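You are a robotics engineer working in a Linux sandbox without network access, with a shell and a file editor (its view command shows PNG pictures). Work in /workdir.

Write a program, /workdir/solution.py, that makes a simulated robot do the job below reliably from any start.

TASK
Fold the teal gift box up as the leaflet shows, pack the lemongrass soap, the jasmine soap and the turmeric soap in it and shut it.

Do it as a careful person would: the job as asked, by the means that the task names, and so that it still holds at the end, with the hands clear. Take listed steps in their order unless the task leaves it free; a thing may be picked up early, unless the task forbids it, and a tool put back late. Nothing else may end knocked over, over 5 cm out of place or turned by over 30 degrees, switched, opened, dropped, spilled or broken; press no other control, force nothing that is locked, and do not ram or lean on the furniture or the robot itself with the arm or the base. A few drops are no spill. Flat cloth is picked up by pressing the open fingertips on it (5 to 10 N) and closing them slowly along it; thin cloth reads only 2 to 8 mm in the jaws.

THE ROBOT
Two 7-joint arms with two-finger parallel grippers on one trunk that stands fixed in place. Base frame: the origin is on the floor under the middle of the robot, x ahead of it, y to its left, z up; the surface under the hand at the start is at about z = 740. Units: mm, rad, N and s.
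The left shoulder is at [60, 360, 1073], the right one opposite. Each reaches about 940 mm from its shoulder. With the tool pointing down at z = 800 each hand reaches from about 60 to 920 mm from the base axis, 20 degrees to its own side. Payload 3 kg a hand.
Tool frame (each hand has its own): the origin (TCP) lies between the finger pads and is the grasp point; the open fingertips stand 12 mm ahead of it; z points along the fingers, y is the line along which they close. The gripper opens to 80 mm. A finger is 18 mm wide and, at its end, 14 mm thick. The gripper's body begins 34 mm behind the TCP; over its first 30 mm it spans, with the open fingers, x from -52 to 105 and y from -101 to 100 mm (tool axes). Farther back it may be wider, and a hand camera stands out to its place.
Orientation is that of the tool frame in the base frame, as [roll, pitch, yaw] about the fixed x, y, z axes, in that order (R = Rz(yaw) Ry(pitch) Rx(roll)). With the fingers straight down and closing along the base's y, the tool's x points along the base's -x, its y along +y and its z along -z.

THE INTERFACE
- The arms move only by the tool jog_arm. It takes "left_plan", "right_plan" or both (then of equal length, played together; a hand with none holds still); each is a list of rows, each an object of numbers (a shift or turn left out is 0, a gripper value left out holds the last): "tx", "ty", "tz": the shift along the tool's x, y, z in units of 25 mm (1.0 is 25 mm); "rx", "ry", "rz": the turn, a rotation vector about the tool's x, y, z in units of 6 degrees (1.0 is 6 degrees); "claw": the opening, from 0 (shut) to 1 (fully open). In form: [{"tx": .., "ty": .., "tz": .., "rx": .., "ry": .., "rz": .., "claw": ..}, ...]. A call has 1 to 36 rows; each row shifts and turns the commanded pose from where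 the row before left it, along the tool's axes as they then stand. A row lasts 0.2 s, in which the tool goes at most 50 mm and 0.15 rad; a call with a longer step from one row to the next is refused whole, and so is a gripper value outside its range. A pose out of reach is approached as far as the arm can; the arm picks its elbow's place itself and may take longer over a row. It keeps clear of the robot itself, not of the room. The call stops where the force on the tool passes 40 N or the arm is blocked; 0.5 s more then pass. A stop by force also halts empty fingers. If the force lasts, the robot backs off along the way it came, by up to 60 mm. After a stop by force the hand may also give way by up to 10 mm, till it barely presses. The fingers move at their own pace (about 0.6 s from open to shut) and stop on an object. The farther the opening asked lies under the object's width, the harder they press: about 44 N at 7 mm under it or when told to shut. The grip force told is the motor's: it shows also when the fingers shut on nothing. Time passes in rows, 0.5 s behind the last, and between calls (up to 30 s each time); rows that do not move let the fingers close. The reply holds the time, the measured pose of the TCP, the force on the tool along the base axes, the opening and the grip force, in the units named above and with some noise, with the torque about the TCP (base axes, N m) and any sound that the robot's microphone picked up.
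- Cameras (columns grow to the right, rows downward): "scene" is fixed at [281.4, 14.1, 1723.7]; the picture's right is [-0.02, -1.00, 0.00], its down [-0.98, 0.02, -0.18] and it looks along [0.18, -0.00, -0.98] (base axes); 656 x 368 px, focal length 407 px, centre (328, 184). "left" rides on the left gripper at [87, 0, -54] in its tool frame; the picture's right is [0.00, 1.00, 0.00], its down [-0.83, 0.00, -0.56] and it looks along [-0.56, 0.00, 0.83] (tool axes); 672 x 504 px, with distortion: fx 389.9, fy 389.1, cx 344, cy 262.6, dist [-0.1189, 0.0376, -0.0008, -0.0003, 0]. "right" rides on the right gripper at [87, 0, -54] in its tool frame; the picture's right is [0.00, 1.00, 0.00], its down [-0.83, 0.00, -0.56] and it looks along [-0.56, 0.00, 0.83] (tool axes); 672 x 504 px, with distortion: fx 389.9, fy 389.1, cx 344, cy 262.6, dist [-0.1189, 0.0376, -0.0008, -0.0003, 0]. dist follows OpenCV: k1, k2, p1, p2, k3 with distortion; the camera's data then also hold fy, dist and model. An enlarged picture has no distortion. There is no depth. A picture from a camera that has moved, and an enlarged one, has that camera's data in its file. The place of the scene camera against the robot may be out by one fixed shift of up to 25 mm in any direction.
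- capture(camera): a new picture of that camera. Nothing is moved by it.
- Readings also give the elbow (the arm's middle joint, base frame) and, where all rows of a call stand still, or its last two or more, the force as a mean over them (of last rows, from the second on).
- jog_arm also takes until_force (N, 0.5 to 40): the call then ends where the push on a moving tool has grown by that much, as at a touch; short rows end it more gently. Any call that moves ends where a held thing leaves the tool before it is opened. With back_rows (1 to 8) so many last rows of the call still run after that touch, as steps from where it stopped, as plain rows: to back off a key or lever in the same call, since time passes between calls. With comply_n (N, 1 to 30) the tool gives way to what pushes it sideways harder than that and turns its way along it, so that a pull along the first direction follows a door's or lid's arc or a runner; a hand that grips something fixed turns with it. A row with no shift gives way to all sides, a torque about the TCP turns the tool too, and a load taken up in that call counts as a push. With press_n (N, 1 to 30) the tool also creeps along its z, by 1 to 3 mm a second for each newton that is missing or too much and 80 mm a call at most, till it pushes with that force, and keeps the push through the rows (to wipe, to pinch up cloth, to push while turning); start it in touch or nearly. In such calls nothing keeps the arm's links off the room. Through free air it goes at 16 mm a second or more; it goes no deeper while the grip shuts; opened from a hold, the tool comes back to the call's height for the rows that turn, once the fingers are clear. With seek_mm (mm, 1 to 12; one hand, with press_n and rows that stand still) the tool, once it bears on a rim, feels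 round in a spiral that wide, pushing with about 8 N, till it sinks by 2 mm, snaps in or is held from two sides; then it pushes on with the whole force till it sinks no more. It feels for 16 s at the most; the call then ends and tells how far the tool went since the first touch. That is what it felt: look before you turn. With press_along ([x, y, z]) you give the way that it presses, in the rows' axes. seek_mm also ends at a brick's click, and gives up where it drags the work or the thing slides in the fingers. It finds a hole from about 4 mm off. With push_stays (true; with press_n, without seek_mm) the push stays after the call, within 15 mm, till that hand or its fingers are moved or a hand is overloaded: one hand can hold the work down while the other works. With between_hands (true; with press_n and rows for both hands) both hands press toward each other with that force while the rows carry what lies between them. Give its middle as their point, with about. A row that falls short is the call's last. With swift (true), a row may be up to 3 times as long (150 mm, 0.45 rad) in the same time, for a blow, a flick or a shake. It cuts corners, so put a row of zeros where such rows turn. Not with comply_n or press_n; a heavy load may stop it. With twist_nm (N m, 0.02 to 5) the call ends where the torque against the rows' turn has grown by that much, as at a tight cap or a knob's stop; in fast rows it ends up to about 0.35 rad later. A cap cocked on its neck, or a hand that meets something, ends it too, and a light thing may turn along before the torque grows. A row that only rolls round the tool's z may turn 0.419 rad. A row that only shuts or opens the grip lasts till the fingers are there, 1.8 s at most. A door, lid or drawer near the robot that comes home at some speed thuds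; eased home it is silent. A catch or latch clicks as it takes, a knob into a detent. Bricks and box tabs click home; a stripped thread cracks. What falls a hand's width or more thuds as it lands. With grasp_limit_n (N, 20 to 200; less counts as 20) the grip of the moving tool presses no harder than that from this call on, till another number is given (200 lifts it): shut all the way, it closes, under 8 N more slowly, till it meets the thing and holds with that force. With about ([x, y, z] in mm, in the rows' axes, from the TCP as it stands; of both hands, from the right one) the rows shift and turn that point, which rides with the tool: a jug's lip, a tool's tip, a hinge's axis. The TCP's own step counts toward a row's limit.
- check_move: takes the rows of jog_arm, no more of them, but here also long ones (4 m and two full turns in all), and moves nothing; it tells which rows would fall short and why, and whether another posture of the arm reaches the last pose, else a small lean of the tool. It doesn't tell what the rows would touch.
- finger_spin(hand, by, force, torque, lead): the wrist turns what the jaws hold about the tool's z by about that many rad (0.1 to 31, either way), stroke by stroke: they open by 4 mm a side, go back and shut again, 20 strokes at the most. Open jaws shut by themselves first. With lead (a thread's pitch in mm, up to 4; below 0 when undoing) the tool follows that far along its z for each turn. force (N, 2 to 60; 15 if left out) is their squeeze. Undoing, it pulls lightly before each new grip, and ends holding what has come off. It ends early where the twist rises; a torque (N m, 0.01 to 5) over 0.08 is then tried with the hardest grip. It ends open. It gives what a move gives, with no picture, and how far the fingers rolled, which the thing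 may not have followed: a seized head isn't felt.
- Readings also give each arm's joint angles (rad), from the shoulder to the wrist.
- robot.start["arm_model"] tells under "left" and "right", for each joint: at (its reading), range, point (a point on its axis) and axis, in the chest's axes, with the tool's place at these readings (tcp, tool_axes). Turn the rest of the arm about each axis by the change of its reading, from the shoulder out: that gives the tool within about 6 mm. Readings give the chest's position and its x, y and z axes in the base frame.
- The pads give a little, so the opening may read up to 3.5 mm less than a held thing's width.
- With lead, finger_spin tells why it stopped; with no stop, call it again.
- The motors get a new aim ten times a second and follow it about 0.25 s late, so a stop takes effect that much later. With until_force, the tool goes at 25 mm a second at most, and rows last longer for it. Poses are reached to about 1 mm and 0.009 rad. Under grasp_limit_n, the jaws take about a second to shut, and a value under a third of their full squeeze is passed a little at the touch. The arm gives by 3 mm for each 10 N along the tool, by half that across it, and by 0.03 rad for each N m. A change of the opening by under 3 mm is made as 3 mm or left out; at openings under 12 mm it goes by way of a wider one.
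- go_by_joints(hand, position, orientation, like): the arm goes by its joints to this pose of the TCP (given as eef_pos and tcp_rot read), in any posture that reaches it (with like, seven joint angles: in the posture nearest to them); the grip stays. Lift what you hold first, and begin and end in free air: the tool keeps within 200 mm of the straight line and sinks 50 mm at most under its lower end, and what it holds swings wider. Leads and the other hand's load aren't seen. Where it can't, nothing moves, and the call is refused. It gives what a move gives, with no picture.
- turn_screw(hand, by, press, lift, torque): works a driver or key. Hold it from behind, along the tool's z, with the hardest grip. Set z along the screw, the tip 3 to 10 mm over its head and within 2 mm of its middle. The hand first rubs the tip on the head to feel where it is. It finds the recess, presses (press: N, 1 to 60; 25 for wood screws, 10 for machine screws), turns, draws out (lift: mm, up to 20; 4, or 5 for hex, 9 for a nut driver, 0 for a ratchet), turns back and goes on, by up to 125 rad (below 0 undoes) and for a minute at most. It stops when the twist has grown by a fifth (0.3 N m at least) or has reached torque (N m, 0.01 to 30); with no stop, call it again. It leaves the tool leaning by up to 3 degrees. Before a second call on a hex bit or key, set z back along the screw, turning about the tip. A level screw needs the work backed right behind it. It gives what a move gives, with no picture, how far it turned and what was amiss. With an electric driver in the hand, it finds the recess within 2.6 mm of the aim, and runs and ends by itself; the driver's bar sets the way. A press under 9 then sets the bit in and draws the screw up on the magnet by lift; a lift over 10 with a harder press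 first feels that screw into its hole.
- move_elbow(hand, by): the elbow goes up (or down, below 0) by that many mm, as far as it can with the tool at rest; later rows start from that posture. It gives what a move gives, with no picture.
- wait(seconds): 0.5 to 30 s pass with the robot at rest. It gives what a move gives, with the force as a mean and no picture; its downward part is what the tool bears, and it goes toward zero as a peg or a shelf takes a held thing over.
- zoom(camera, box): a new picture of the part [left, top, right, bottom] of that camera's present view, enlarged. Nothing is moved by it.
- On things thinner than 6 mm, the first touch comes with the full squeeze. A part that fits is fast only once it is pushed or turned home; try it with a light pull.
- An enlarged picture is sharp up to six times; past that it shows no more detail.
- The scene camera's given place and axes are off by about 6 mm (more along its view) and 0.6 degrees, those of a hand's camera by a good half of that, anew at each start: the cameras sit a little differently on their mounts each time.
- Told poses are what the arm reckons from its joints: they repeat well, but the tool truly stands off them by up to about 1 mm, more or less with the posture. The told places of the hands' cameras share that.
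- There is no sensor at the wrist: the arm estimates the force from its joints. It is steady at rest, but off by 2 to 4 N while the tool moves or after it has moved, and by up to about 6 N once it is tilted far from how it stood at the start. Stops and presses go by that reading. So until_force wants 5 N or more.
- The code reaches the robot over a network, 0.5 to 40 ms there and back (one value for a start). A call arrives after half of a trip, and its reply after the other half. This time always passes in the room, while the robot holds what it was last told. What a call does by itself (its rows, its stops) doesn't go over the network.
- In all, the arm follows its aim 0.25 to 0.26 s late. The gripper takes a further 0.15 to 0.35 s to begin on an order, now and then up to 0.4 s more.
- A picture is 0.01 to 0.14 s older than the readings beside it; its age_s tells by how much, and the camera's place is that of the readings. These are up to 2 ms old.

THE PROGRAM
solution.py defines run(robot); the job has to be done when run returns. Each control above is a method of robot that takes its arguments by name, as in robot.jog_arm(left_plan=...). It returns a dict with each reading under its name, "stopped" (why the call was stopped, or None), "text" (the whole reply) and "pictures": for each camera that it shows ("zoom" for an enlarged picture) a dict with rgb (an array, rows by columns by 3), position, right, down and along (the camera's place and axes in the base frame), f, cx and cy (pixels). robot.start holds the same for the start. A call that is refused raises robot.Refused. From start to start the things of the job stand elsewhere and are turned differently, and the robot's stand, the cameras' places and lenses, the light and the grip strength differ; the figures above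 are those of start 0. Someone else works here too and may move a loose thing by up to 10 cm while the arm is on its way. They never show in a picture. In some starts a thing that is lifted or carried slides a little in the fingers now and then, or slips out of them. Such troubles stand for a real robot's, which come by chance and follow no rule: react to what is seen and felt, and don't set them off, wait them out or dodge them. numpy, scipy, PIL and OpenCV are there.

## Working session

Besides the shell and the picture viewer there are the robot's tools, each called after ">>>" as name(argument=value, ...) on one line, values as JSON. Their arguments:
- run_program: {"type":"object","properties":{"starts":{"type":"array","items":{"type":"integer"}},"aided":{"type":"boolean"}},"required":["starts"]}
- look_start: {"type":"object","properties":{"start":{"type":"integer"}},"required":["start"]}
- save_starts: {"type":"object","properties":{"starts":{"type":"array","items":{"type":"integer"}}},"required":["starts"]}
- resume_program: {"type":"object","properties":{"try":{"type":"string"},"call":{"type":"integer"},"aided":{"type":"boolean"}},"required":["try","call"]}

Start 0 reads:
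clock: 0.0
left_eef_pos: [543.1, 409.0, 1023.8]
left_tcp_rot: [-3.141, 0.0, -3.142]
left_wrist_force: [0.0, 0.0, 0.0]
left_ft_torque: [0.0, 0.0, 0.0]
left_grip_width: 80.1
left_grasp_force: 0.1
left_joint angles: [-0.108, -0.127, 0.007, 2.347, 0.002, 0.923, -0.103]
left_elbow: [101.0, 364.0, 1397.1]
right_eef_pos: [407.6, -48.4, 1056.1]
right_tcp_rot: [3.142, 0.0, -3.141]
right_wrist_force: [0.0, 0.0, 0.0]
right_ft_torque: [0.0, 0.0, 0.0]
right_grip_width: 80.1
right_grasp_force: 0.1
right_joint angles: [0.628, -0.225, 0.098, 2.36, 0.026, 1.005, 0.71]
right_elbow: [63.0, -348.3, 1399.1]
chest position: [0.1, 0.0, 1073.0]
chest axes: [[1.0, 0.0, 0.0], [0.0, 1.0, 0.0], [0.0, 0.0, 1.0]]
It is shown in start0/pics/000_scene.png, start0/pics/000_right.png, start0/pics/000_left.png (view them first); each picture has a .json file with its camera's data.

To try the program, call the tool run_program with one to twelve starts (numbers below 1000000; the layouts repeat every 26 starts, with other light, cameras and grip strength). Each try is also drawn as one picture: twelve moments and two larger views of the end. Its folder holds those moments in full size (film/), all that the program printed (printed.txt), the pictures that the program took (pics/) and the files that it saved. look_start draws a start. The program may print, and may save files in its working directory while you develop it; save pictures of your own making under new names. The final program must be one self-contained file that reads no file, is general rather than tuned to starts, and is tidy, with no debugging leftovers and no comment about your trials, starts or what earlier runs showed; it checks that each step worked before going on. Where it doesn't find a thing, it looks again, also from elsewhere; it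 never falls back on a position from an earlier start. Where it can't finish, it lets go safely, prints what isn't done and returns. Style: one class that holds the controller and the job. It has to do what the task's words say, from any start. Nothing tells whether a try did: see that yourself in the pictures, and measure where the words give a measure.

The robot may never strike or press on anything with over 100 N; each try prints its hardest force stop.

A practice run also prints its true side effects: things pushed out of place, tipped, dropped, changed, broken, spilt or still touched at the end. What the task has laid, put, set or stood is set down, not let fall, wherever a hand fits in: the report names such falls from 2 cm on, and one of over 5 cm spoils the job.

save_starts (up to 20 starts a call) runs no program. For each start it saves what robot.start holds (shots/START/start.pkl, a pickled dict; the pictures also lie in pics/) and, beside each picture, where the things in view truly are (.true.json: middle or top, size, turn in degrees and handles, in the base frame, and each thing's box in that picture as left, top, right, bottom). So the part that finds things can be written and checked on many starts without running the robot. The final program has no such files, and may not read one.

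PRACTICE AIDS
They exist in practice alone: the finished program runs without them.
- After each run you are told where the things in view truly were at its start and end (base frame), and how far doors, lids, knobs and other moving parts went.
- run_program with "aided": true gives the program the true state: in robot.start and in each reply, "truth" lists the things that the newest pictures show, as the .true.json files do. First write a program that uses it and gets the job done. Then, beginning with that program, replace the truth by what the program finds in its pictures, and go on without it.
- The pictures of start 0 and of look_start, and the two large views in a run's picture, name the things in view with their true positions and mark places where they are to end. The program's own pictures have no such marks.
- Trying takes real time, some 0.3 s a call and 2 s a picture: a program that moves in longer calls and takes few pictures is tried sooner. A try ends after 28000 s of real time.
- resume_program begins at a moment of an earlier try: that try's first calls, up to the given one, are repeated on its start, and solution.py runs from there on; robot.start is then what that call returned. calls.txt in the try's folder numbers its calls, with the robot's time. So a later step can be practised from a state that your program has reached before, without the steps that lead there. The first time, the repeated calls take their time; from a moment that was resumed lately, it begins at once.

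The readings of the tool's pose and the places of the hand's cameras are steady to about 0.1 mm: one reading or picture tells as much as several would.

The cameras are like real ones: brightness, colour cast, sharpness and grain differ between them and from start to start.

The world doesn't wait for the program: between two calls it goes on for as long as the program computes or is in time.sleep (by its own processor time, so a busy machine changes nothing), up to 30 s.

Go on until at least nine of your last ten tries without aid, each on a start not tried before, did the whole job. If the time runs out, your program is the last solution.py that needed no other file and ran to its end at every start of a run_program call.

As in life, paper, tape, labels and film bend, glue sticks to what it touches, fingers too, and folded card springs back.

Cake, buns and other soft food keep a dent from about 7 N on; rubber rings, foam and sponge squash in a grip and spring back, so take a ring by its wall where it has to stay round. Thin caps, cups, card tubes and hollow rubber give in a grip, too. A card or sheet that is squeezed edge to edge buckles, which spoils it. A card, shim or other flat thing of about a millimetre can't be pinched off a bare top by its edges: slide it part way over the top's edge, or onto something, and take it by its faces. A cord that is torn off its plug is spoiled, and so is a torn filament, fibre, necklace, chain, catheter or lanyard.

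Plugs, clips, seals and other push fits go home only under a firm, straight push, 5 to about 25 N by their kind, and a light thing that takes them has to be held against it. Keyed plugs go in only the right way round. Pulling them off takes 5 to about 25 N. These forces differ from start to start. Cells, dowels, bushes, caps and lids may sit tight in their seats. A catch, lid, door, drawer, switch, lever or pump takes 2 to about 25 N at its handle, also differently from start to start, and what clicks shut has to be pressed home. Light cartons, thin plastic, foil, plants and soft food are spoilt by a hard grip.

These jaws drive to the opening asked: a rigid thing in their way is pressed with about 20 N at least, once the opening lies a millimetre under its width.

```bash
cd /workdir; ls -laR . | head -50; cat start0/pics/*.json; nproc; python3 -c "import cv2, scipy, numpy; print(cv2.__version__, scipy.__version__, numpy.__version__)"
```

```text
.:
total 16
drwxr-xr-x  4 agent agent 4096 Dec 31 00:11 .
drwxr-xr-x 22 root  root  4096 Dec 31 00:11 ..
drwxr-xr-x  2 agent agent 4096 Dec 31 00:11 pics
drwxr-xr-x  3 agent agent 4096 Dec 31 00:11 start0

./pics:
total 8
drwxr-xr-x 2 agent agent 4096 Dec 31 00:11 .
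drwxr-xr-x 4 agent agent 4096 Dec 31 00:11 ..

./start0:
total 12
drwxr-xr-x 3 agent agent 4096 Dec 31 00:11 .
drwxr-xr-x 4 agent agent 4096 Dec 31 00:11 ..
drwxr-xr-x 2 agent agent 4096 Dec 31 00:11 pics

./start0/pics:
total 1288
drwxr-xr-x 2 agent agent   4096 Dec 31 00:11 .
drwxr-xr-x 3 agent agent   4096 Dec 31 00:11 ..
-rw-r--r-- 1 agent agent    275 Jan  1  1970 000_left.json
-rw-r--r-- 1 agent agent 443069 Jan  1  1970 000_left.png
-rw-r--r-- 1 agent agent    274 Jan  1  1970 000_right.json
-rw-r--r-- 1 agent agent 489323 Jan  1  1970 000_right.png
-rw-r--r-- 1 agent agent    191 Jan  1  1970 000_scene.json
-rw-r--r-- 1 agent agent 358365 Jan  1  1970 000_scene.png
{"position": [456.6, 408.8, 1077.1], "right": [0.0014, 1.0, -0.0009], "down": [0.8268, -0.0008, 0.5625], "along": [0.5625, -0.0015, -0.8268], "f": 389.9, "cx": 344.0, "cy": 262.6, "fy": 389.1, "dist": [-0.1189, 0.0376, -0.0008, -0.0003, 0], "model": "radial", "age_s": 0.042}{"position": [320.9, -47.6, 1109.6], "right": [0.0003, 1.0, -0.0003], "down": [0.8266, -0.0002, 0.5628], "along": [0.5628, -0.0004, -0.8266], "f": 389.9, "cx": 344.0, "cy": 262.6, "fy": 389.1, "dist": [-0.1189, 0.0376, -0.0008, -0.0003, 0], "model": "radial", "age_s": 0.02}{"position": [281.4, 14.1, 1723.7], "right": [-0.0224, -0.9997, 0.0], "down": [-0.9834, 0.0221, -0.18], "along": [0.18, -0.004, -0.9837], "f": 407.3, "cx": 328.0, "cy": 184.0, "age_s": 0.044}2
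4.12.0 1.16.1 2.3.5
```

View /workdir/start0/pics/000_scene.png

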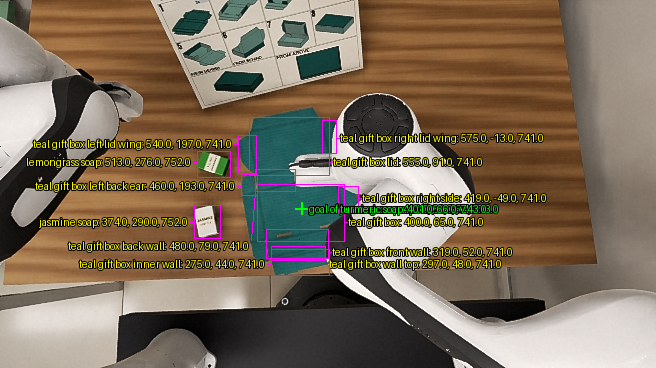

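View /workdir/start0/pics/000_right.png

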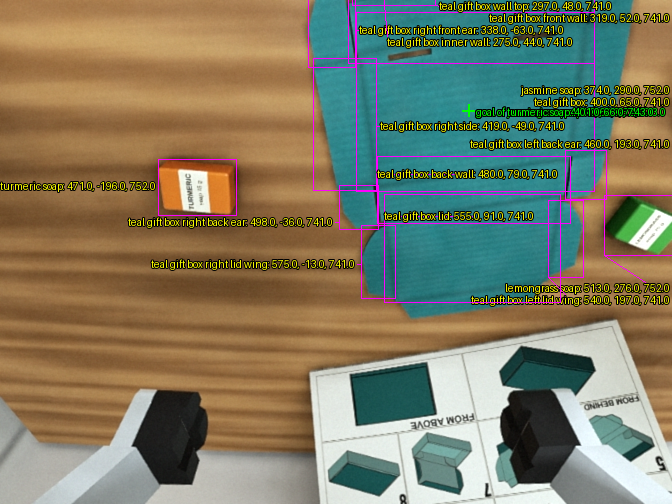

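View /workdir/start0/pics/000_left.png

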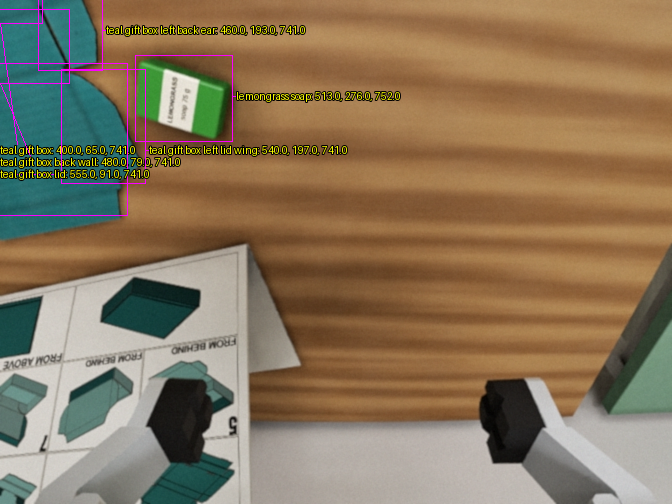

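>>> save_starts(starts=[0,1,2,3,4,5,6,7,8,9,10,11,12])

```text
shots/0: start.pkl, pics/000_scene.true.json, pics/000_right.true.json, pics/000_left.true.json
shots/1: start.pkl, pics/000_scene.true.json, pics/000_right.true.json, pics/000_left.true.json
shots/2: start.pkl, pics/000_scene.true.json, pics/000_right.true.json, pics/000_left.true.json
shots/3: start.pkl, pics/000_scene.true.json, pics/000_right.true.json, pics/000_left.true.json
shots/4: start.pkl, pics/000_scene.true.json, pics/000_right.true.json, pics/000_left.true.json
shots/5: start.pkl, pics/000_scene.true.json, pics/000_right.true.json, pics/000_left.true.json
shots/6: start.pkl, pics/000_scene.true.json, pics/000_right.true.json, pics/000_left.true.json
shots/7: start.pkl, pics/000_scene.true.json, pics/000_right.true.json, pics/000_left.true.json
shots/8: start.pkl, pics/000_scene.true.json, pics/000_right.true.json, pics/000_left.true.json
shots/9: start.pkl, pics/000_scene.true.json, pics/000_right.true.json, pics/000_left.true.json
shots/10: start.pkl, pics/000_scene.true.json, pics/000_right.true.json, pics/000_left.true.json
shots/11: start.pkl, pics/000_scene.true.json, pics/000_right.true.json, pics/000_left.true.json
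shots/12: start.pkl, pics/000_scene.true.json, pics/000_right.true.json, pics/000_left.true.json
```

```bash
cd /workdir; ls -R shots/0; cat shots/0/pics/000_scene.true.json; echo; cat shots/0/pics/000_right.true.json; echo; python3 -c "
import pickle
d=pickle.load(open('shots/0/start.pkl','rb'))
for k,v in d.items():
    if k=='pictures':
        for c,p in v.items(): print(c,{a:(b if a!='rgb' else b.shape) for a,b in p.items()})
    else: print(k,':',v)
"
```

```text
shots/0:
pics
start.pkl

shots/0/pics:
000_left.json
000_left.png
000_left.true.json
000_right.json
000_right.png
000_right.true.json
000_scene.json
000_scene.png
000_scene.true.json
{"time_s": 0.0, "things": [{"name": "teal gift box", "centre": [400.0, 65.0, 741.0], "size": [193.0, 123.0, 3.0], "yaw": -80.0, "tilt": 0, "foot_top_z": [740.0, 743.0], "box": [257, 184, 344, 241]}, {"name": "lemongrass soap", "centre": [513.0, 276.0, 752.0], "size": [44.0, 68.0, 24.0], "yaw": 161.0, "tilt": 0, "foot_top_z": [740.0, 764.0], "box": [197, 151, 230, 177]}, {"name": "teal gift box inside", "top": [401.0, 66.0, 743.0], "size": [166.0, 86.0], "yaw": -80.0}, {"name": "jasmine soap", "centre": [374.0, 290.0, 752.0], "size": [44.0, 68.0, 24.0], "yaw": -78.0, "tilt": 0, "foot_top_z": [740.0, 764.0], "box": [194, 205, 220, 238]}, {"name": "turmeric soap", "centre": [471.0, -196.0, 752.0], "size": [44.0, 68.0, 24.0], "yaw": 174.0, "tilt": 0, "foot_top_z": [740.0, 764.0]}, {"name": "teal gift box right side", "centre": [419.0, -49.0, 741.0], "moves": "turns", "axis": [-0.99, -0.17, 0.0], "pivot": [416.0, -30.0, 741.0], "now": 0.0, "shut_open": [90.0, 0.0], "box": [338, 186, 358, 213]}, {"name": "teal gift box right front ear", "centre": [338.0, -63.0, 741.0], "handles": [[319.0, -62.0, 741.0]], "moves": "turns", "axis":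 [-0.17, 0.99, 0.0], "pivot": [362.0, -59.0, 741.0], "now": 0.0, "shut_open": [90.0, 0.0]}, {"name": "teal gift box right back ear", "centre": [498.0, -36.0, 741.0], "handles": [[514.0, -29.0, 741.0]], "moves": "turns", "axis": [0.17, -0.99, 0.0], "pivot": [476.0, -40.0, 741.0], "now": 0.0, "shut_open": [90.0, 0.0]}, {"name": "teal gift box front wall", "centre": [319.0, 52.0, 741.0], "moves": "turns", "axis": [-0.17, 0.99, 0.0], "pivot": [339.0, 55.0, 741.0], "now": -0.0, "shut_open": [90.0, 0.0], "box": [266, 229, 328, 258]}, {"name": "teal gift box back wall", "centre": [480.0, 79.0, 741.0], "moves": "turns", "axis": [0.17, -0.99, 0.0], "pivot": [460.0, 75.0, 741.0], "now": -0.0, "shut_open": [90.0, 0.0], "box": [255, 169, 295, 191]}, {"name": "teal gift box wall top", "centre": [297.0, 48.0, 741.0], "moves": "turns", "axis": [-0.17, 0.99, 0.0], "pivot": [300.0, 49.0, 741.0], "now": -0.0, "shut_open": [90.0, 0.0], "box": [271, 246, 325, 260]}, {"name": "teal gift box left lid wing", "centre": [540.0, 197.0, 741.0], "handles": [[546.0, 207.0, 741.0]], "moves": "turns", "axis": [0.99, 0.17, 0.0], "pivot": [540.0, 182.0, 741.0], "now": 0.0, "shut_open": [90.0, 0.0], "box": [238, 135, 256, 173]}, {"name": "teal gift box inner wall", "centre": [275.0, 44.0, 741.0], "handles": [[264.0, 42.0, 741.0]], "moves": "turns", "axis": [-0.17, 0.99, 0.0], "pivot": [294.0, 47.0, 741.0], "now": 0.0, "shut_open": [90.0, 0.0], "box": [271, 249, 329, 275]}, {"name": "teal gift box right lid wing", "centre": [575.0, -13.0, 741.0], "handles": [[585.0, -20.0, 741.0]], "moves": "turns", "axis": [-0.99, -0.17, 0.0], "pivot": [570.0, 1.0, 741.0], "now": 0.0, "shut_open": [90.0, 0.0], "box": [322, 120, 336, 153]}, {"name": "teal gift box left back ear", "centre": [460.0, 193.0, 741.0], "handles":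 [[477.0, 188.0, 741.0]], "moves": "turns", "axis": [0.17, -0.99, 0.0], "pivot": [438.0, 190.0, 741.0], "now": 0.0, "shut_open": [90.0, 0.0], "box": [241, 174, 257, 195]}, {"name": "teal gift box lid", "centre": [555.0, 91.0, 741.0], "moves": "turns", "axis": [0.17, -0.99, 0.0], "pivot": [499.0, 82.0, 741.0], "now": -0.0, "shut_open": [90.0, 0.0], "box": [249, 117, 329, 175]}]}
{"time_s": 0.0, "things": [{"name": "teal gift box", "centre": [400.0, 65.0, 741.0], "size": [193.0, 123.0, 3.0], "yaw": -80.0, "tilt": 0, "foot_top_z": [740.0, 743.0], "box": [356, 12, 594, 191]}, {"name": "lemongrass soap", "centre": [513.0, 276.0, 752.0], "size": [44.0, 68.0, 24.0], "yaw": 161.0, "tilt": 0, "foot_top_z": [740.0, 764.0], "box": [604, 195, 686, 255]}, {"name": "teal gift box inside", "top": [401.0, 66.0, 743.0], "size": [166.0, 86.0], "yaw": -80.0}, {"name": "jasmine soap", "centre": [374.0, 290.0, 752.0], "size": [44.0, 68.0, 24.0], "yaw": -78.0, "tilt": 0, "foot_top_z": [740.0, 764.0], "box": [677, 66, 698, 135]}, {"name": "turmeric soap", "centre": [471.0, -196.0, 752.0], "size": [44.0, 68.0, 24.0], "yaw": 174.0, "tilt": 0, "foot_top_z": [740.0, 764.0], "box": [158, 159, 236, 215]}, {"name": "teal gift box right side", "centre": [419.0, -49.0, 741.0], "moves": "turns", "axis": [-0.99, -0.17, 0.0], "pivot": [416.0, -30.0, 741.0], "now": 0.0, "shut_open": [90.0, 0.0], "box": [313, 58, 376, 190]}, {"name": "teal gift box right front ear", "centre": [338.0, -63.0, 741.0], "handles": [[319.0, -62.0, 741.0]], "moves": "turns", "axis": [-0.17, 0.99, 0.0], "pivot": [362.0, -59.0, 741.0], "now": 0.0, "shut_open": [90.0, 0.0], "box": [308, -6, 355, 67]}, {"name": "teal gift box right back ear", "centre": [498.0, -36.0, 741.0], "handles": [[514.0, -29.0, 741.0]], "moves": "turns", "axis":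 [0.17, -0.99, 0.0], "pivot": [476.0, -40.0, 741.0], "now": 0.0, "shut_open": [90.0, 0.0], "box": [339, 185, 378, 229]}, {"name": "teal gift box front wall", "centre": [319.0, 52.0, 741.0], "moves": "turns", "axis": [-0.17, 0.99, 0.0], "pivot": [339.0, 55.0, 741.0], "now": -0.0, "shut_open": [90.0, 0.0], "box": [348, -13, 594, 63]}, {"name": "teal gift box back wall", "centre": [480.0, 79.0, 741.0], "moves": "turns", "axis": [0.17, -0.99, 0.0], "pivot": [460.0, 75.0, 741.0], "now": -0.0, "shut_open": [90.0, 0.0], "box": [377, 156, 570, 223]}, {"name": "teal gift box wall top", "centre": [297.0, 48.0, 741.0], "moves": "turns", "axis": [-0.17, 0.99, 0.0], "pivot": [300.0, 49.0, 741.0], "now": -0.0, "shut_open": [90.0, 0.0], "box": [352, -13, 435, 5]}, {"name": "teal gift box left lid wing", "centre": [540.0, 197.0, 741.0], "handles": [[546.0, 207.0, 741.0]], "moves": "turns", "axis": [0.99, 0.17, 0.0], "pivot": [540.0, 182.0, 741.0], "now": 0.0, "shut_open": [90.0, 0.0], "box": [548, 200, 583, 277]}, {"name": "teal gift box inner wall", "centre": [275.0, 44.0, 741.0], "handles": [[264.0, 42.0, 741.0]], "moves": "turns", "axis": [-0.17, 0.99, 0.0], "pivot": [294.0, 47.0, 741.0], "now": 0.0, "shut_open": [90.0, 0.0], "box": [352, -13, 383, -6]}, {"name": "teal gift box right lid wing", "centre": [575.0, -13.0, 741.0], "handles": [[585.0, -20.0, 741.0]], "moves": "turns", "axis": [-0.99, -0.17, 0.0], "pivot": [570.0, 1.0, 741.0], "now": 0.0, "shut_open": [90.0, 0.0], "box": [361, 225, 395, 298]}, {"name": "teal gift box left back ear", "centre": [460.0, 193.0, 741.0], "handles": [[477.0, 188.0, 741.0]], "moves": "turns", "axis": [0.17, -0.99, 0.0], "pivot": [438.0, 190.0, 741.0], "now": 0.0, "shut_open": [90.0, 0.0], "box": [565, 150, 606, 199]}, {"name": "teal gift box lid",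 "centre": [555.0, 91.0, 741.0], "moves": "turns", "axis": [0.17, -0.99, 0.0], "pivot": [499.0, 82.0, 741.0], "now": -0.0, "shut_open": [90.0, 0.0], "box": [384, 194, 560, 302]}]}
stopped : None
text : clock: 0.0
left_eef_pos: [543.1, 409.0, 1023.8]
left_tcp_rot: [-3.141, 0.0, -3.142]
left_wrist_force: [0.0, 0.0, 0.0]
left_ft_torque: [0.0, 0.0, 0.0]
left_grip_width: 80.1
left_grasp_force: 0.1
left_joint angles: [-0.108, -0.127, 0.007, 2.347, 0.002, 0.923, -0.103]
left_elbow: [101.0, 364.0, 1397.1]
right_eef_pos: [407.6, -48.4, 1056.1]
right_tcp_rot: [3.142, 0.0, -3.141]
right_wrist_force: [0.0, 0.0, 0.0]
right_ft_torque: [0.0, 0.0, 0.0]
right_grip_width: 80.1
right_grasp_force: 0.1
right_joint angles: [0.628, -0.225, 0.098, 2.36, 0.026, 1.005, 0.71]
right_elbow: [63.0, -348.3, 1399.1]
chest position: [0.1, 0.0, 1073.0]
chest axes: [[1.0, 0.0, 0.0], [0.0, 1.0, 0.0], [0.0, 0.0, 1.0]]
clock : 0.0
left_eef_pos : [543.1, 409.0, 1023.8]
left_tcp_rot : [-3.141, 0.0, -3.142]
left_wrist_force : [0.0, 0.0, 0.0]
left_ft_torque : [0.0, 0.0, 0.0]
left_grip_width : 80.1
left_grasp_force : 0.1
left_joint angles : [-0.108, -0.127, 0.007, 2.347, 0.002, 0.923, -0.103]
left_elbow : [101.0, 364.0, 1397.1]
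right_eef_pos : [407.6, -48.4, 1056.1]
right_tcp_rot : [3.142, 0.0, -3.141]
right_wrist_force : [0.0, 0.0, 0.0]
right_ft_torque : [0.0, 0.0, 0.0]
right_grip_width : 80.1
right_grasp_force : 0.1
right_joint angles : [0.628, -0.225, 0.098, 2.36, 0.026, 1.005, 0.71]
right_elbow : [63.0, -348.3, 1399.1]
chest position : [0.1, 0.0, 1073.0]
chest axes : [[1.0, 0.0, 0.0], [0.0, 1.0, 0.0], [0.0, 0.0, 1.0]]
scene {'position': array([ 281.4,   14.1, 1723.7]), 'right': array([-0.0224, -0.9997,  0.    ]), 'down': array([-0.9834,  0.0221, -0.18  ]), 'along': array([ 0.18  , -0.004 , -0.9837]), 'f': 407.3, 'cx': 328.0, 'cy': 184.0, 'age_s': 0.044, 'rgb': (368, 656, 3)}
right {'position': array([ 320.9,  -47.6, 1109.6]), 'right': array([ 3.e-04,  1.e+00, -3.e-04]), 'down': array([ 8.266e-01, -2.000e-04,  5.628e-01]), 'along': array([ 5.628e-01, -4.000e-04, -8.266e-01]), 'f': 389.9, 'cx': 344.0, 'cy': 262.6, 'fy': 389.1, 'dist': array([-0.1189,  0.0376, -0.0008, -0.0003,  0.    ]), 'model': 'radial', 'age_s': 0.02, 'rgb': (504, 672, 3)}
left {'position': array([ 456.6,  408.8, 1077.1]), 'right': array([ 1.4e-03,  1.0e+00, -9.0e-04]), 'down': array([ 8.268e-01, -8.000e-04,  5.625e-01]), 'along': array([ 0.5625, -0.0015, -0.8268]), 'f': 389.9, 'cx': 344.0, 'cy': 262.6, 'fy': 389.1, 'dist': array([-0.1189,  0.0376, -0.0008, -0.0003,  0.    ]), 'model': 'radial', 'age_s': 0.042, 'rgb': (504, 672, 3)}
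arm_model : {'left': {'at': [-0.10856, -0.12741, 0.0075, 2.34677, 0.0014, 0.92276, -0.10263], 'range': [[-2.86234, 2.86234], [-1.72788, 1.72788], [-2.86234, 2.86234], [0.10472, 3.03687], [-2.86234, 2.86234], [-0.57596, 3.12414], [-3.64774, 2.07694]], 'point': [[60.0, 360.0, 0.0], [60.0, 360.0, 0.0], [20.1, 355.6, 313.4], [101.5, 363.9, 323.9], [455.5, 400.0, 157.8], [455.5, 400.0, 157.8], [543.0, 408.9, 50.7]], 'axis': [[0.0, 0.0, -1.0], [-0.1084, 0.9941, 0.0], [0.1264, 0.0138, -0.9919], [-0.101, 0.9949, 0.001], [-0.7929, -0.0811, 0.604], [-0.1019, 0.9948, -0.0002], [0.0004, 0.0003, 1.0]], 'slides': [False, False, False, False, False, False, False], 'tcp': [543.0, 408.9, -49.3], 'tool_axes': [[-1.0, 0.0005, 0.0004], [0.0005, 1.0, -0.0003], [-0.0004, -0.0003, -1.0]]}, 'right': {'at': [0.62867, -0.2248, 0.09844, 2.36038, 0.02601, 1.00479, 0.71017], 'range': [[-2.86234, 2.86234], [-1.72788, 1.72788], [-2.86234, 2.86234], [0.10472, 3.03687], [-2.86234, 2.86234], [-0.57596, 3.12414], [-3.64774, 2.07694]], 'point': [[60.0, -360.0, 0.0], [60.0, -360.0, 0.0], [3.0, -401.4, 308.1], [63.0, -347.8, 326.4], [340.8, -105.9, 190.1], [340.8, -105.9, 190.1], [407.5, -48.4, 83.2]], 'axis': [[0.0, 0.0, 1.0], [-0.5881, 0.8088, 0.0], [-0.1803, -0.1311, 0.9748], [-0.6627, 0.7486, -0.0219], [0.6398, 0.5507, -0.536], [-0.6524, 0.7579, 0.0], [0.0002, 0.0001, -1.0]], 'slides': [False, False, False, False, False, False, False], 'tcp': [407.5, -48.4, -16.8], 'tool_axes': [[-1.0, -0.0005, -0.0002], [-0.0005, 1.0, 0.0001], [0.0002, 0.0001, -1.0]]}}
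```

```bash
cd /workdir; mkdir -p tools v; cat > tools/mont.py <<'E'
import sys,cv2,numpy as np
def mont(files,out,cols=3,scale=1.0):
    ims=[cv2.imread(f) for f in files]
    h=max(i.shape[0] for i in ims); w=max(i.shape[1] for i in ims)
    rows=(len(ims)+cols-1)//cols
    M=np.zeros((rows*h,cols*w,3),np.uint8)
    for k,i in enumerate(ims):
        r,c=divmod(k,cols); M[r*h:r*h+i.shape[0],c*w:c*w+i.shape[1]]=i
        cv2.putText(M,files[k][-28:],(c*w+4,r*h+16),cv2.FONT_HERSHEY_SIMPLEX,0.55,(0,0,255),2)
    if scale!=1: M=cv2.resize(M,None,fx=scale,fy=scale,interpolation=cv2.INTER_AREA if scale<1 else cv2.INTER_CUBIC)
    cv2.imwrite(out,M)
if __name__=='__main__':
    mont(sys.argv[4:],sys.argv[1],int(sys.argv[2]),float(sys.argv[3]))
E
python3 tools/mont.py v/m.png 3 1 $(for i in 0 1 2 3 4 5 6 7 8 9 10 11; do echo shots/$i/pics/000_scene.png; done)
python3 - <<'E'
import json
for i in range(13):
    d=json.load(open(f'shots/{i}/pics/000_scene.true.json'))
    print(i,[(t['name'],t.get('centre',t.get('top')),t['size'],t['yaw']) for t in d['things'] if 'size' in t])
E
```

```text
0 [('teal gift box', [400.0, 65.0, 741.0], [193.0, 123.0, 3.0], -80.0), ('lemongrass soap', [513.0, 276.0, 752.0], [44.0, 68.0, 24.0], 161.0), ('teal gift box inside', [401.0, 66.0, 743.0], [166.0, 86.0], -80.0), ('jasmine soap', [374.0, 290.0, 752.0], [44.0, 68.0, 24.0], -78.0), ('turmeric soap', [471.0, -196.0, 752.0], [44.0, 68.0, 24.0], 174.0)]
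1 [('teal gift box', [489.0, -67.0, 741.0], [193.0, 123.0, 3.0], -78.0), ('lemongrass soap', [382.0, 108.0, 752.0], [44.0, 68.0, 24.0], -171.0), ('teal gift box inside', [491.0, -67.0, 743.0], [166.0, 86.0], -78.0), ('jasmine soap', [631.0, 248.0, 752.0], [44.0, 68.0, 24.0], 22.0), ('turmeric soap', [620.0, -338.0, 752.0], [44.0, 68.0, 24.0], 160.0)]
2 [('teal gift box', [455.0, -158.0, 741.0], [193.0, 123.0, 3.0], -93.0), ('lemongrass soap', [378.0, 214.0, 752.0], [44.0, 68.0, 24.0], -130.0), ('teal gift box inside', [457.0, -158.0, 743.0], [166.0, 86.0], -93.0), ('jasmine soap', [608.0, 71.0, 752.0], [44.0, 68.0, 24.0], -171.0), ('turmeric soap', [564.0, -378.0, 752.0], [44.0, 68.0, 24.0], 135.0)]
3 [('teal gift box', [385.0, -37.0, 741.0], [193.0, 123.0, 3.0], -106.0), ('lemongrass soap', [389.0, 320.0, 752.0], [44.0, 68.0, 24.0], -123.0), ('teal gift box inside', [387.0, -37.0, 743.0], [166.0, 86.0], -106.0), ('jasmine soap', [547.0, 276.0, 752.0], [44.0, 68.0, 24.0], 37.0), ('turmeric soap', [344.0, -287.0, 752.0], [44.0, 68.0, 24.0], 143.0), ('leaflet', [799.0, 70.0, 873.0], [420.0, 193.0, 265.0], -90.0)]
4 [('teal gift box', [491.0, -46.0, 741.0], [193.0, 123.0, 3.0], -41.0), ('lemongrass soap', [496.0, 284.0, 752.0], [44.0, 68.0, 24.0], -172.0), ('teal gift box inside', [492.0, -45.0, 743.0], [166.0, 86.0], -41.0), ('jasmine soap', [633.0, 313.0, 752.0], [44.0, 68.0, 24.0], -93.0), ('turmeric soap', [558.0, -288.0, 752.0], [44.0, 68.0, 24.0], 55.0), ('leaflet', [894.0, -121.0, 873.0], [420.0, 193.0, 265.0], -89.0)]
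5 [('teal gift box', [438.0, -41.0, 741.0], [193.0, 123.0, 3.0], 103.0), ('lemongrass soap', [280.0, 259.0, 752.0], [44.0, 68.0, 24.0], -59.0), ('teal gift box inside', [436.0, -41.0, 743.0], [166.0, 86.0], 103.0), ('jasmine soap', [514.0, 263.0, 752.0], [44.0, 68.0, 24.0], -29.0), ('turmeric soap', [488.0, -206.0, 752.0], [44.0, 68.0, 24.0], 71.0), ('leaflet', [777.0, 6.0, 873.0], [420.0, 193.0, 265.0], -99.0)]
6 [('teal gift box', [446.0, 114.0, 741.0], [193.0, 123.0, 3.0], -137.0), ('lemongrass soap', [296.0, 347.0, 752.0], [44.0, 68.0, 24.0], -95.0), ('teal gift box inside', [447.0, 113.0, 743.0], [166.0, 86.0], -137.0), ('jasmine soap', [401.0, 323.0, 752.0], [44.0, 68.0, 24.0], 118.0), ('turmeric soap', [407.0, -227.0, 752.0], [44.0, 68.0, 24.0], 160.0)]
7 [('teal gift box', [489.0, -127.0, 741.0], [193.0, 123.0, 3.0], 34.0), ('lemongrass soap', [544.0, 174.0, 752.0], [44.0, 68.0, 24.0], -31.0), ('teal gift box inside', [488.0, -126.0, 743.0], [166.0, 86.0], 34.0), ('turmeric soap', [449.0, -439.0, 752.0], [44.0, 68.0, 24.0], -73.0)]
8 [('teal gift box', [554.0, -82.0, 741.0], [193.0, 123.0, 3.0], 123.0), ('lemongrass soap', [549.0, 249.0, 752.0], [44.0, 68.0, 24.0], 154.0), ('teal gift box inside', [552.0, -83.0, 743.0], [166.0, 86.0], 123.0), ('jasmine soap', [368.0, 118.0, 752.0], [44.0, 68.0, 24.0], 83.0), ('turmeric soap', [680.0, -288.0, 752.0], [44.0, 68.0, 24.0], 15.0)]
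9 [('teal gift box', [592.0, 47.0, 741.0], [193.0, 123.0, 3.0], -66.0), ('lemongrass soap', [552.0, 245.0, 752.0], [44.0, 68.0, 24.0], 109.0), ('teal gift box inside', [593.0, 47.0, 743.0], [166.0, 86.0], -66.0), ('jasmine soap', [662.0, 285.0, 752.0], [44.0, 68.0, 24.0], -22.0), ('turmeric soap', [599.0, -249.0, 752.0], [44.0, 68.0, 24.0], 34.0)]
10 [('teal gift box', [419.0, -248.0, 741.0], [193.0, 123.0, 3.0], 10.0), ('teal gift box inside', [419.0, -247.0, 743.0], [166.0, 86.0], 10.0), ('jasmine soap', [622.0, 115.0, 752.0], [44.0, 68.0, 24.0], 132.0), ('turmeric soap', [404.0, -482.0, 752.0], [44.0, 68.0, 24.0], 111.0)]
11 [('teal gift box', [360.0, -174.0, 741.0], [193.0, 123.0, 3.0], -103.0), ('lemongrass soap', [522.0, 87.0, 752.0], [44.0, 68.0, 24.0], -58.0), ('teal gift box inside', [361.0, -174.0, 743.0], [166.0, 86.0], -103.0), ('jasmine soap', [415.0, 214.0, 752.0], [44.0, 68.0, 24.0], 18.0), ('turmeric soap', [339.0, -400.0, 752.0], [44.0, 68.0, 24.0], -8.0)]
12 [('teal gift box', [514.0, -57.0, 741.0], [193.0, 123.0, 3.0], -76.0), ('lemongrass soap', [485.0, 247.0, 752.0], [44.0, 68.0, 24.0], -11.0), ('teal gift box inside', [515.0, -57.0, 743.0], [166.0, 86.0], -76.0), ('jasmine soap', [645.0, 323.0, 752.0], [44.0, 68.0, 24.0], -120.0), ('turmeric soap', [412.0, -336.0, 752.0], [44.0, 68.0, 24.0], -154.0)]
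```

View /workdir/v/m.png

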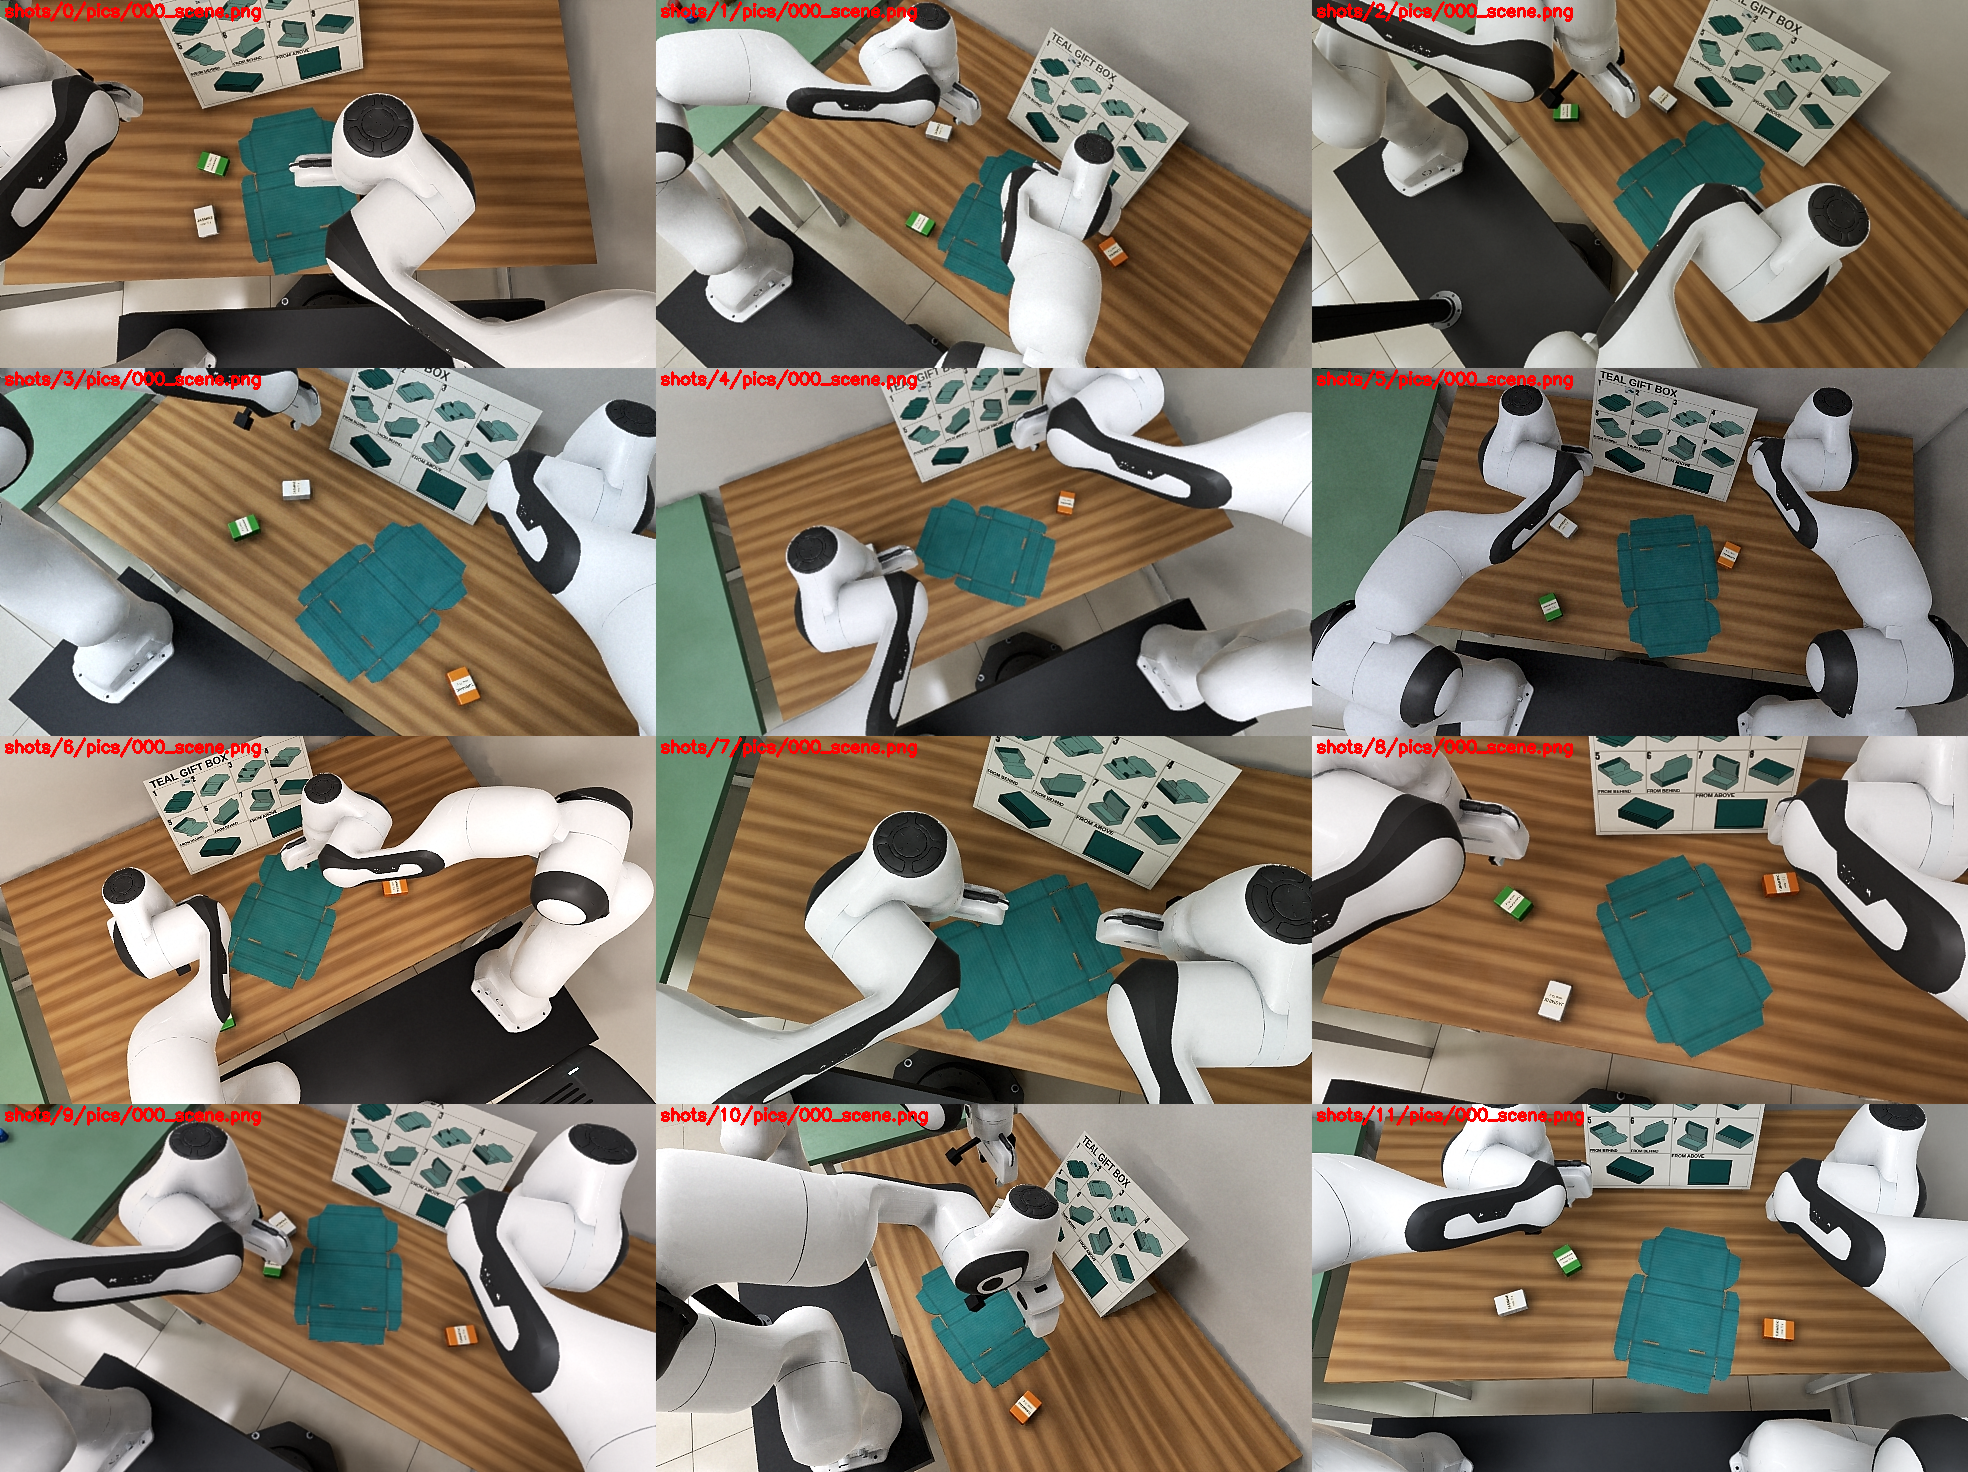

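>>> save_starts(starts=[13,14,15,16,17,18,19,20,21,22,23,24,25])

```text
shots/13: start.pkl, pics/000_scene.true.json, pics/000_right.true.json, pics/000_left.true.json
shots/14: start.pkl, pics/000_scene.true.json, pics/000_right.true.json, pics/000_left.true.json
shots/15: start.pkl, pics/000_scene.true.json, pics/000_right.true.json, pics/000_left.true.json
shots/16: start.pkl, pics/000_scene.true.json, pics/000_right.true.json, pics/000_left.true.json
shots/17: start.pkl, pics/000_scene.true.json, pics/000_right.true.json, pics/000_left.true.json
shots/18: start.pkl, pics/000_scene.true.json, pics/000_right.true.json, pics/000_left.true.json
shots/19: start.pkl, pics/000_scene.true.json, pics/000_right.true.json, pics/000_left.true.json
shots/20: start.pkl, pics/000_scene.true.json, pics/000_right.true.json, pics/000_left.true.json
shots/21: start.pkl, pics/000_scene.true.json, pics/000_right.true.json, pics/000_left.true.json
shots/22: start.pkl, pics/000_scene.true.json, pics/000_right.true.json, pics/000_left.true.json
shots/23: start.pkl, pics/000_scene.true.json, pics/000_right.true.json, pics/000_left.true.json
shots/24: start.pkl, pics/000_scene.true.json, pics/000_right.true.json, pics/000_left.true.json
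shots/25: start.pkl, pics/000_scene.true.json, pics/000_right.true.json, pics/000_left.true.json
```

```bash
cd /workdir; python3 tools/mont.py v/m.png 3 1 $(for i in 12 13 14 15 16 17 18 19 20 21 22 23 24 25; do echo shots/$i/pics/000_scene.png; done)
python3 - <<'E'
import json,pickle
for i in range(26):
    T={}
    for c in ['scene','left','right']:
        d=json.load(open(f'shots/{i}/pics/000_{c}.true.json'))
        for t in d['things']:
            if 'size' in t and 'inside' not in t['name']: T[t['name']]=t
    s=pickle.load(open(f'shots/{i}/start.pkl','rb'))
    print(i,[(k[:5],[int(x) for x in t['centre']],t['yaw']) for k,t in T.items()], s['chest position'], s['left_eef_pos'], s['right_eef_pos'])
E
```

```text
0 [('teal ', [400, 65, 741], -80.0), ('lemon', [513, 276, 752], 161.0), ('jasmi', [374, 290, 752], -78.0), ('turme', [471, -196, 752], 174.0)] [0.1, 0.0, 1073.0] [543.1, 409.0, 1023.8] [407.6, -48.4, 1056.1]
1 [('teal ', [489, -67, 741], -78.0), ('lemon', [382, 108, 752], -171.0), ('jasmi', [631, 248, 752], 22.0), ('turme', [620, -338, 752], 160.0)] [-0.1, -0.1, 1072.9] [549.4, 145.5, 1066.4] [546.4, -205.5, 986.8]
2 [('teal ', [455, -158, 741], -93.0), ('lemon', [378, 214, 752], -130.0), ('jasmi', [608, 71, 752], -171.0), ('turme', [564, -378, 752], 135.0)] [-0.1, -0.2, 1073.0] [406.9, 55.0, 1066.1] [433.6, -350.6, 1024.0]
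3 [('teal ', [385, -37, 741], -106.0), ('lemon', [389, 320, 752], -123.0), ('jasmi', [547, 276, 752], 37.0), ('turme', [344, -287, 752], 143.0), ('leafl', [799, 70, 873], -90.0)] [-0.2, -0.0, 1073.0] [559.4, 314.6, 997.0] [586.7, -226.3, 1017.5]
4 [('teal ', [491, -46, 741], -41.0), ('lemon', [496, 284, 752], -172.0), ('jasmi', [633, 313, 752], -93.0), ('turme', [558, -288, 752], 55.0), ('leafl', [894, -121, 873], -89.0)] [0.0, 0.1, 1072.9] [503.7, 257.0, 990.5] [624.4, -211.4, 1067.8]
5 [('teal ', [438, -41, 741], 103.0), ('lemon', [280, 259, 752], -59.0), ('jasmi', [514, 263, 752], -29.0), ('turme', [488, -206, 752], 71.0), ('leafl', [777, 6, 873], -99.0)] [0.2, 0.0, 1073.0] [530.4, 251.3, 1081.3] [621.6, -279.1, 1045.5]
6 [('teal ', [446, 114, 741], -137.0), ('lemon', [296, 347, 752], -95.0), ('jasmi', [401, 323, 752], 118.0), ('turme', [407, -227, 752], 160.0)] [-0.1, -0.2, 1072.9] [436.4, 337.0, 1048.0] [483.3, -44.2, 992.7]
7 [('teal ', [489, -127, 741], 34.0), ('lemon', [544, 174, 752], -31.0), ('turme', [449, -439, 752], -73.0)] [-0.0, -0.0, 1073.1] [480.5, 65.2, 1009.3] [476.7, -257.9, 1058.5]
8 [('teal ', [554, -82, 741], 123.0), ('lemon', [549, 249, 752], 154.0), ('jasmi', [368, 118, 752], 83.0), ('turme', [680, -288, 752], 15.0)] [-0.0, -0.1, 1073.0] [493.9, 219.4, 1079.1] [598.1, -289.0, 1030.5]
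9 [('teal ', [592, 47, 741], -66.0), ('lemon', [552, 245, 752], 109.0), ('jasmi', [662, 285, 752], -22.0), ('turme', [599, -249, 752], 34.0)] [0.1, -0.1, 1073.0] [481.7, 226.0, 993.2] [647.2, -195.6, 1041.1]
10 [('teal ', [419, -248, 741], 10.0), ('jasmi', [622, 115, 752], 132.0), ('turme', [404, -482, 752], 111.0)] [0.1, -0.1, 1073.0] [535.9, 8.8, 1032.8] [438.8, -332.6, 1000.9]
11 [('teal ', [360, -174, 741], -103.0), ('lemon', [522, 87, 752], -58.0), ('jasmi', [415, 214, 752], 18.0), ('turme', [339, -400, 752], -8.0)] [0.0, -0.0, 1072.8] [548.3, 100.6, 976.4] [474.7, -409.5, 1008.7]
12 [('teal ', [514, -57, 741], -76.0), ('lemon', [485, 247, 752], -11.0), ('jasmi', [645, 323, 752], -120.0), ('turme', [412, -336, 752], -154.0)] [-0.2, -0.1, 1072.9] [568.0, 324.6, 1006.0] [552.9, -152.8, 1045.0]
13 [('teal ', [440, 145, 741], -76.0), ('lemon', [572, 351, 752], -97.0), ('jasmi', [362, 428, 752], 30.0), ('turme', [551, -146, 752], -90.0), ('leafl', [802, 16, 873], -92.0)] [0.2, -0.1, 1073.1] [476.6, 437.7, 1047.9] [513.4, -56.4, 990.4]
14 [('teal ', [411, 28, 741], -81.0), ('lemon', [305, 237, 752], -168.0), ('jasmi', [425, 207, 752], -81.0), ('turme', [452, -254, 752], -45.0), ('leafl', [765, 110, 873], -77.0)] [-0.0, -0.1, 1073.0] [555.9, 272.1, 983.4] [574.1, -127.8, 1017.5]
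15 [('teal ', [379, 36, 741], -53.0), ('lemon', [419, 272, 752], 20.0), ('jasmi', [568, 270, 752], 80.0), ('turme', [445, -225, 752], 85.0), ('leafl', [759, 90, 873], -87.0)] [0.1, -0.0, 1072.9] [573.7, 342.1, 984.0] [593.1, -136.3, 989.0]
16 [('teal ', [435, -24, 741], -58.0), ('lemon', [508, 238, 752], -82.0), ('jasmi', [671, 235, 752], -135.0), ('turme', [566, -230, 752], -28.0), ('leafl', [891, -106, 873], -91.0)] [-0.2, 0.1, 1073.1] [527.1, 317.1, 1000.9] [613.6, -214.9, 1045.8]
17 [('teal ', [421, -2, 741], -78.0), ('lemon', [464, 238, 752], -31.0), ('jasmi', [617, 192, 752], -131.0), ('turme', [590, -236, 752], 65.0)] [-0.1, 0.0, 1073.0] [457.5, 265.9, 1069.1] [540.4, -139.0, 983.3]
18 [('teal ', [414, -62, 741], -110.0), ('lemon', [593, 157, 752], 75.0), ('jasmi', [471, 240, 752], -139.0), ('turme', [476, -271, 752], 177.0), ('leafl', [814, -15, 873], -91.0)] [-0.0, 0.0, 1073.0] [506.6, 256.4, 1034.2] [597.7, -298.9, 1001.2]
19 [('teal ', [417, -84, 741], -114.0), ('lemon', [365, 200, 752], 61.0), ('jasmi', [579, 105, 752], -97.0), ('turme', [347, -315, 752], -15.0), ('leafl', [804, -170, 873], -92.0)] [0.1, 0.1, 1073.0] [669.9, 146.9, 1061.5] [528.1, -362.7, 1041.3]
20 [('teal ', [411, -29, 741], -110.0), ('lemon', [629, 75, 752], 4.0), ('jasmi', [507, 219, 752], -115.0), ('turme', [613, -371, 752], -60.0), ('leafl', [835, -151, 873], -91.0)] [0.1, 0.1, 1072.9] [572.4, 249.5, 1075.6] [535.8, -203.4, 1076.3]
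21 [('teal ', [518, -179, 741], -106.0), ('lemon', [706, 102, 752], -33.0), ('jasmi', [465, 70, 752], -96.0), ('turme', [452, -456, 752], -145.0)] [-0.1, -0.1, 1072.9] [408.6, 39.5, 1046.6] [522.6, -322.2, 1001.4]
22 [('teal ', [331, -62, 741], -89.0), ('lemon', [368, 156, 752], 172.0), ('jasmi', [498, 189, 752], -88.0), ('turme', [258, -241, 752], 23.0), ('leafl', [786, 66, 873], -90.0)] [0.0, 0.1, 1072.9] [499.6, 165.8, 976.1] [476.9, -203.3, 984.1]
23 [('teal ', [389, -9, 741], -99.0), ('lemon', [386, 365, 752], -115.0), ('jasmi', [497, 265, 752], 127.0), ('turme', [468, -222, 752], -10.0), ('leafl', [737, -106, 873], -100.0)] [0.0, -0.1, 1073.0] [572.0, 295.5, 1036.5] [552.2, -153.7, 1055.6]
24 [('teal ', [502, -13, 741], 87.0), ('lemon', [520, 193, 752], -78.0), ('jasmi', [378, 224, 752], -88.0), ('turme', [679, -290, 752], 27.0), ('leafl', [872, -81, 873], -89.0)] [0.2, 0.1, 1073.0] [613.7, 249.4, 1049.2] [621.4, -310.3, 1006.8]
25 [('teal ', [573, -23, 741], -99.0), ('lemon', [693, 177, 752], 128.0), ('jasmi', [658, 277, 752], 98.0), ('turme', [687, -366, 752], 80.0)] [-0.0, -0.0, 1073.0] [454.0, 251.7, 1039.8] [580.9, -306.9, 1002.0]
```

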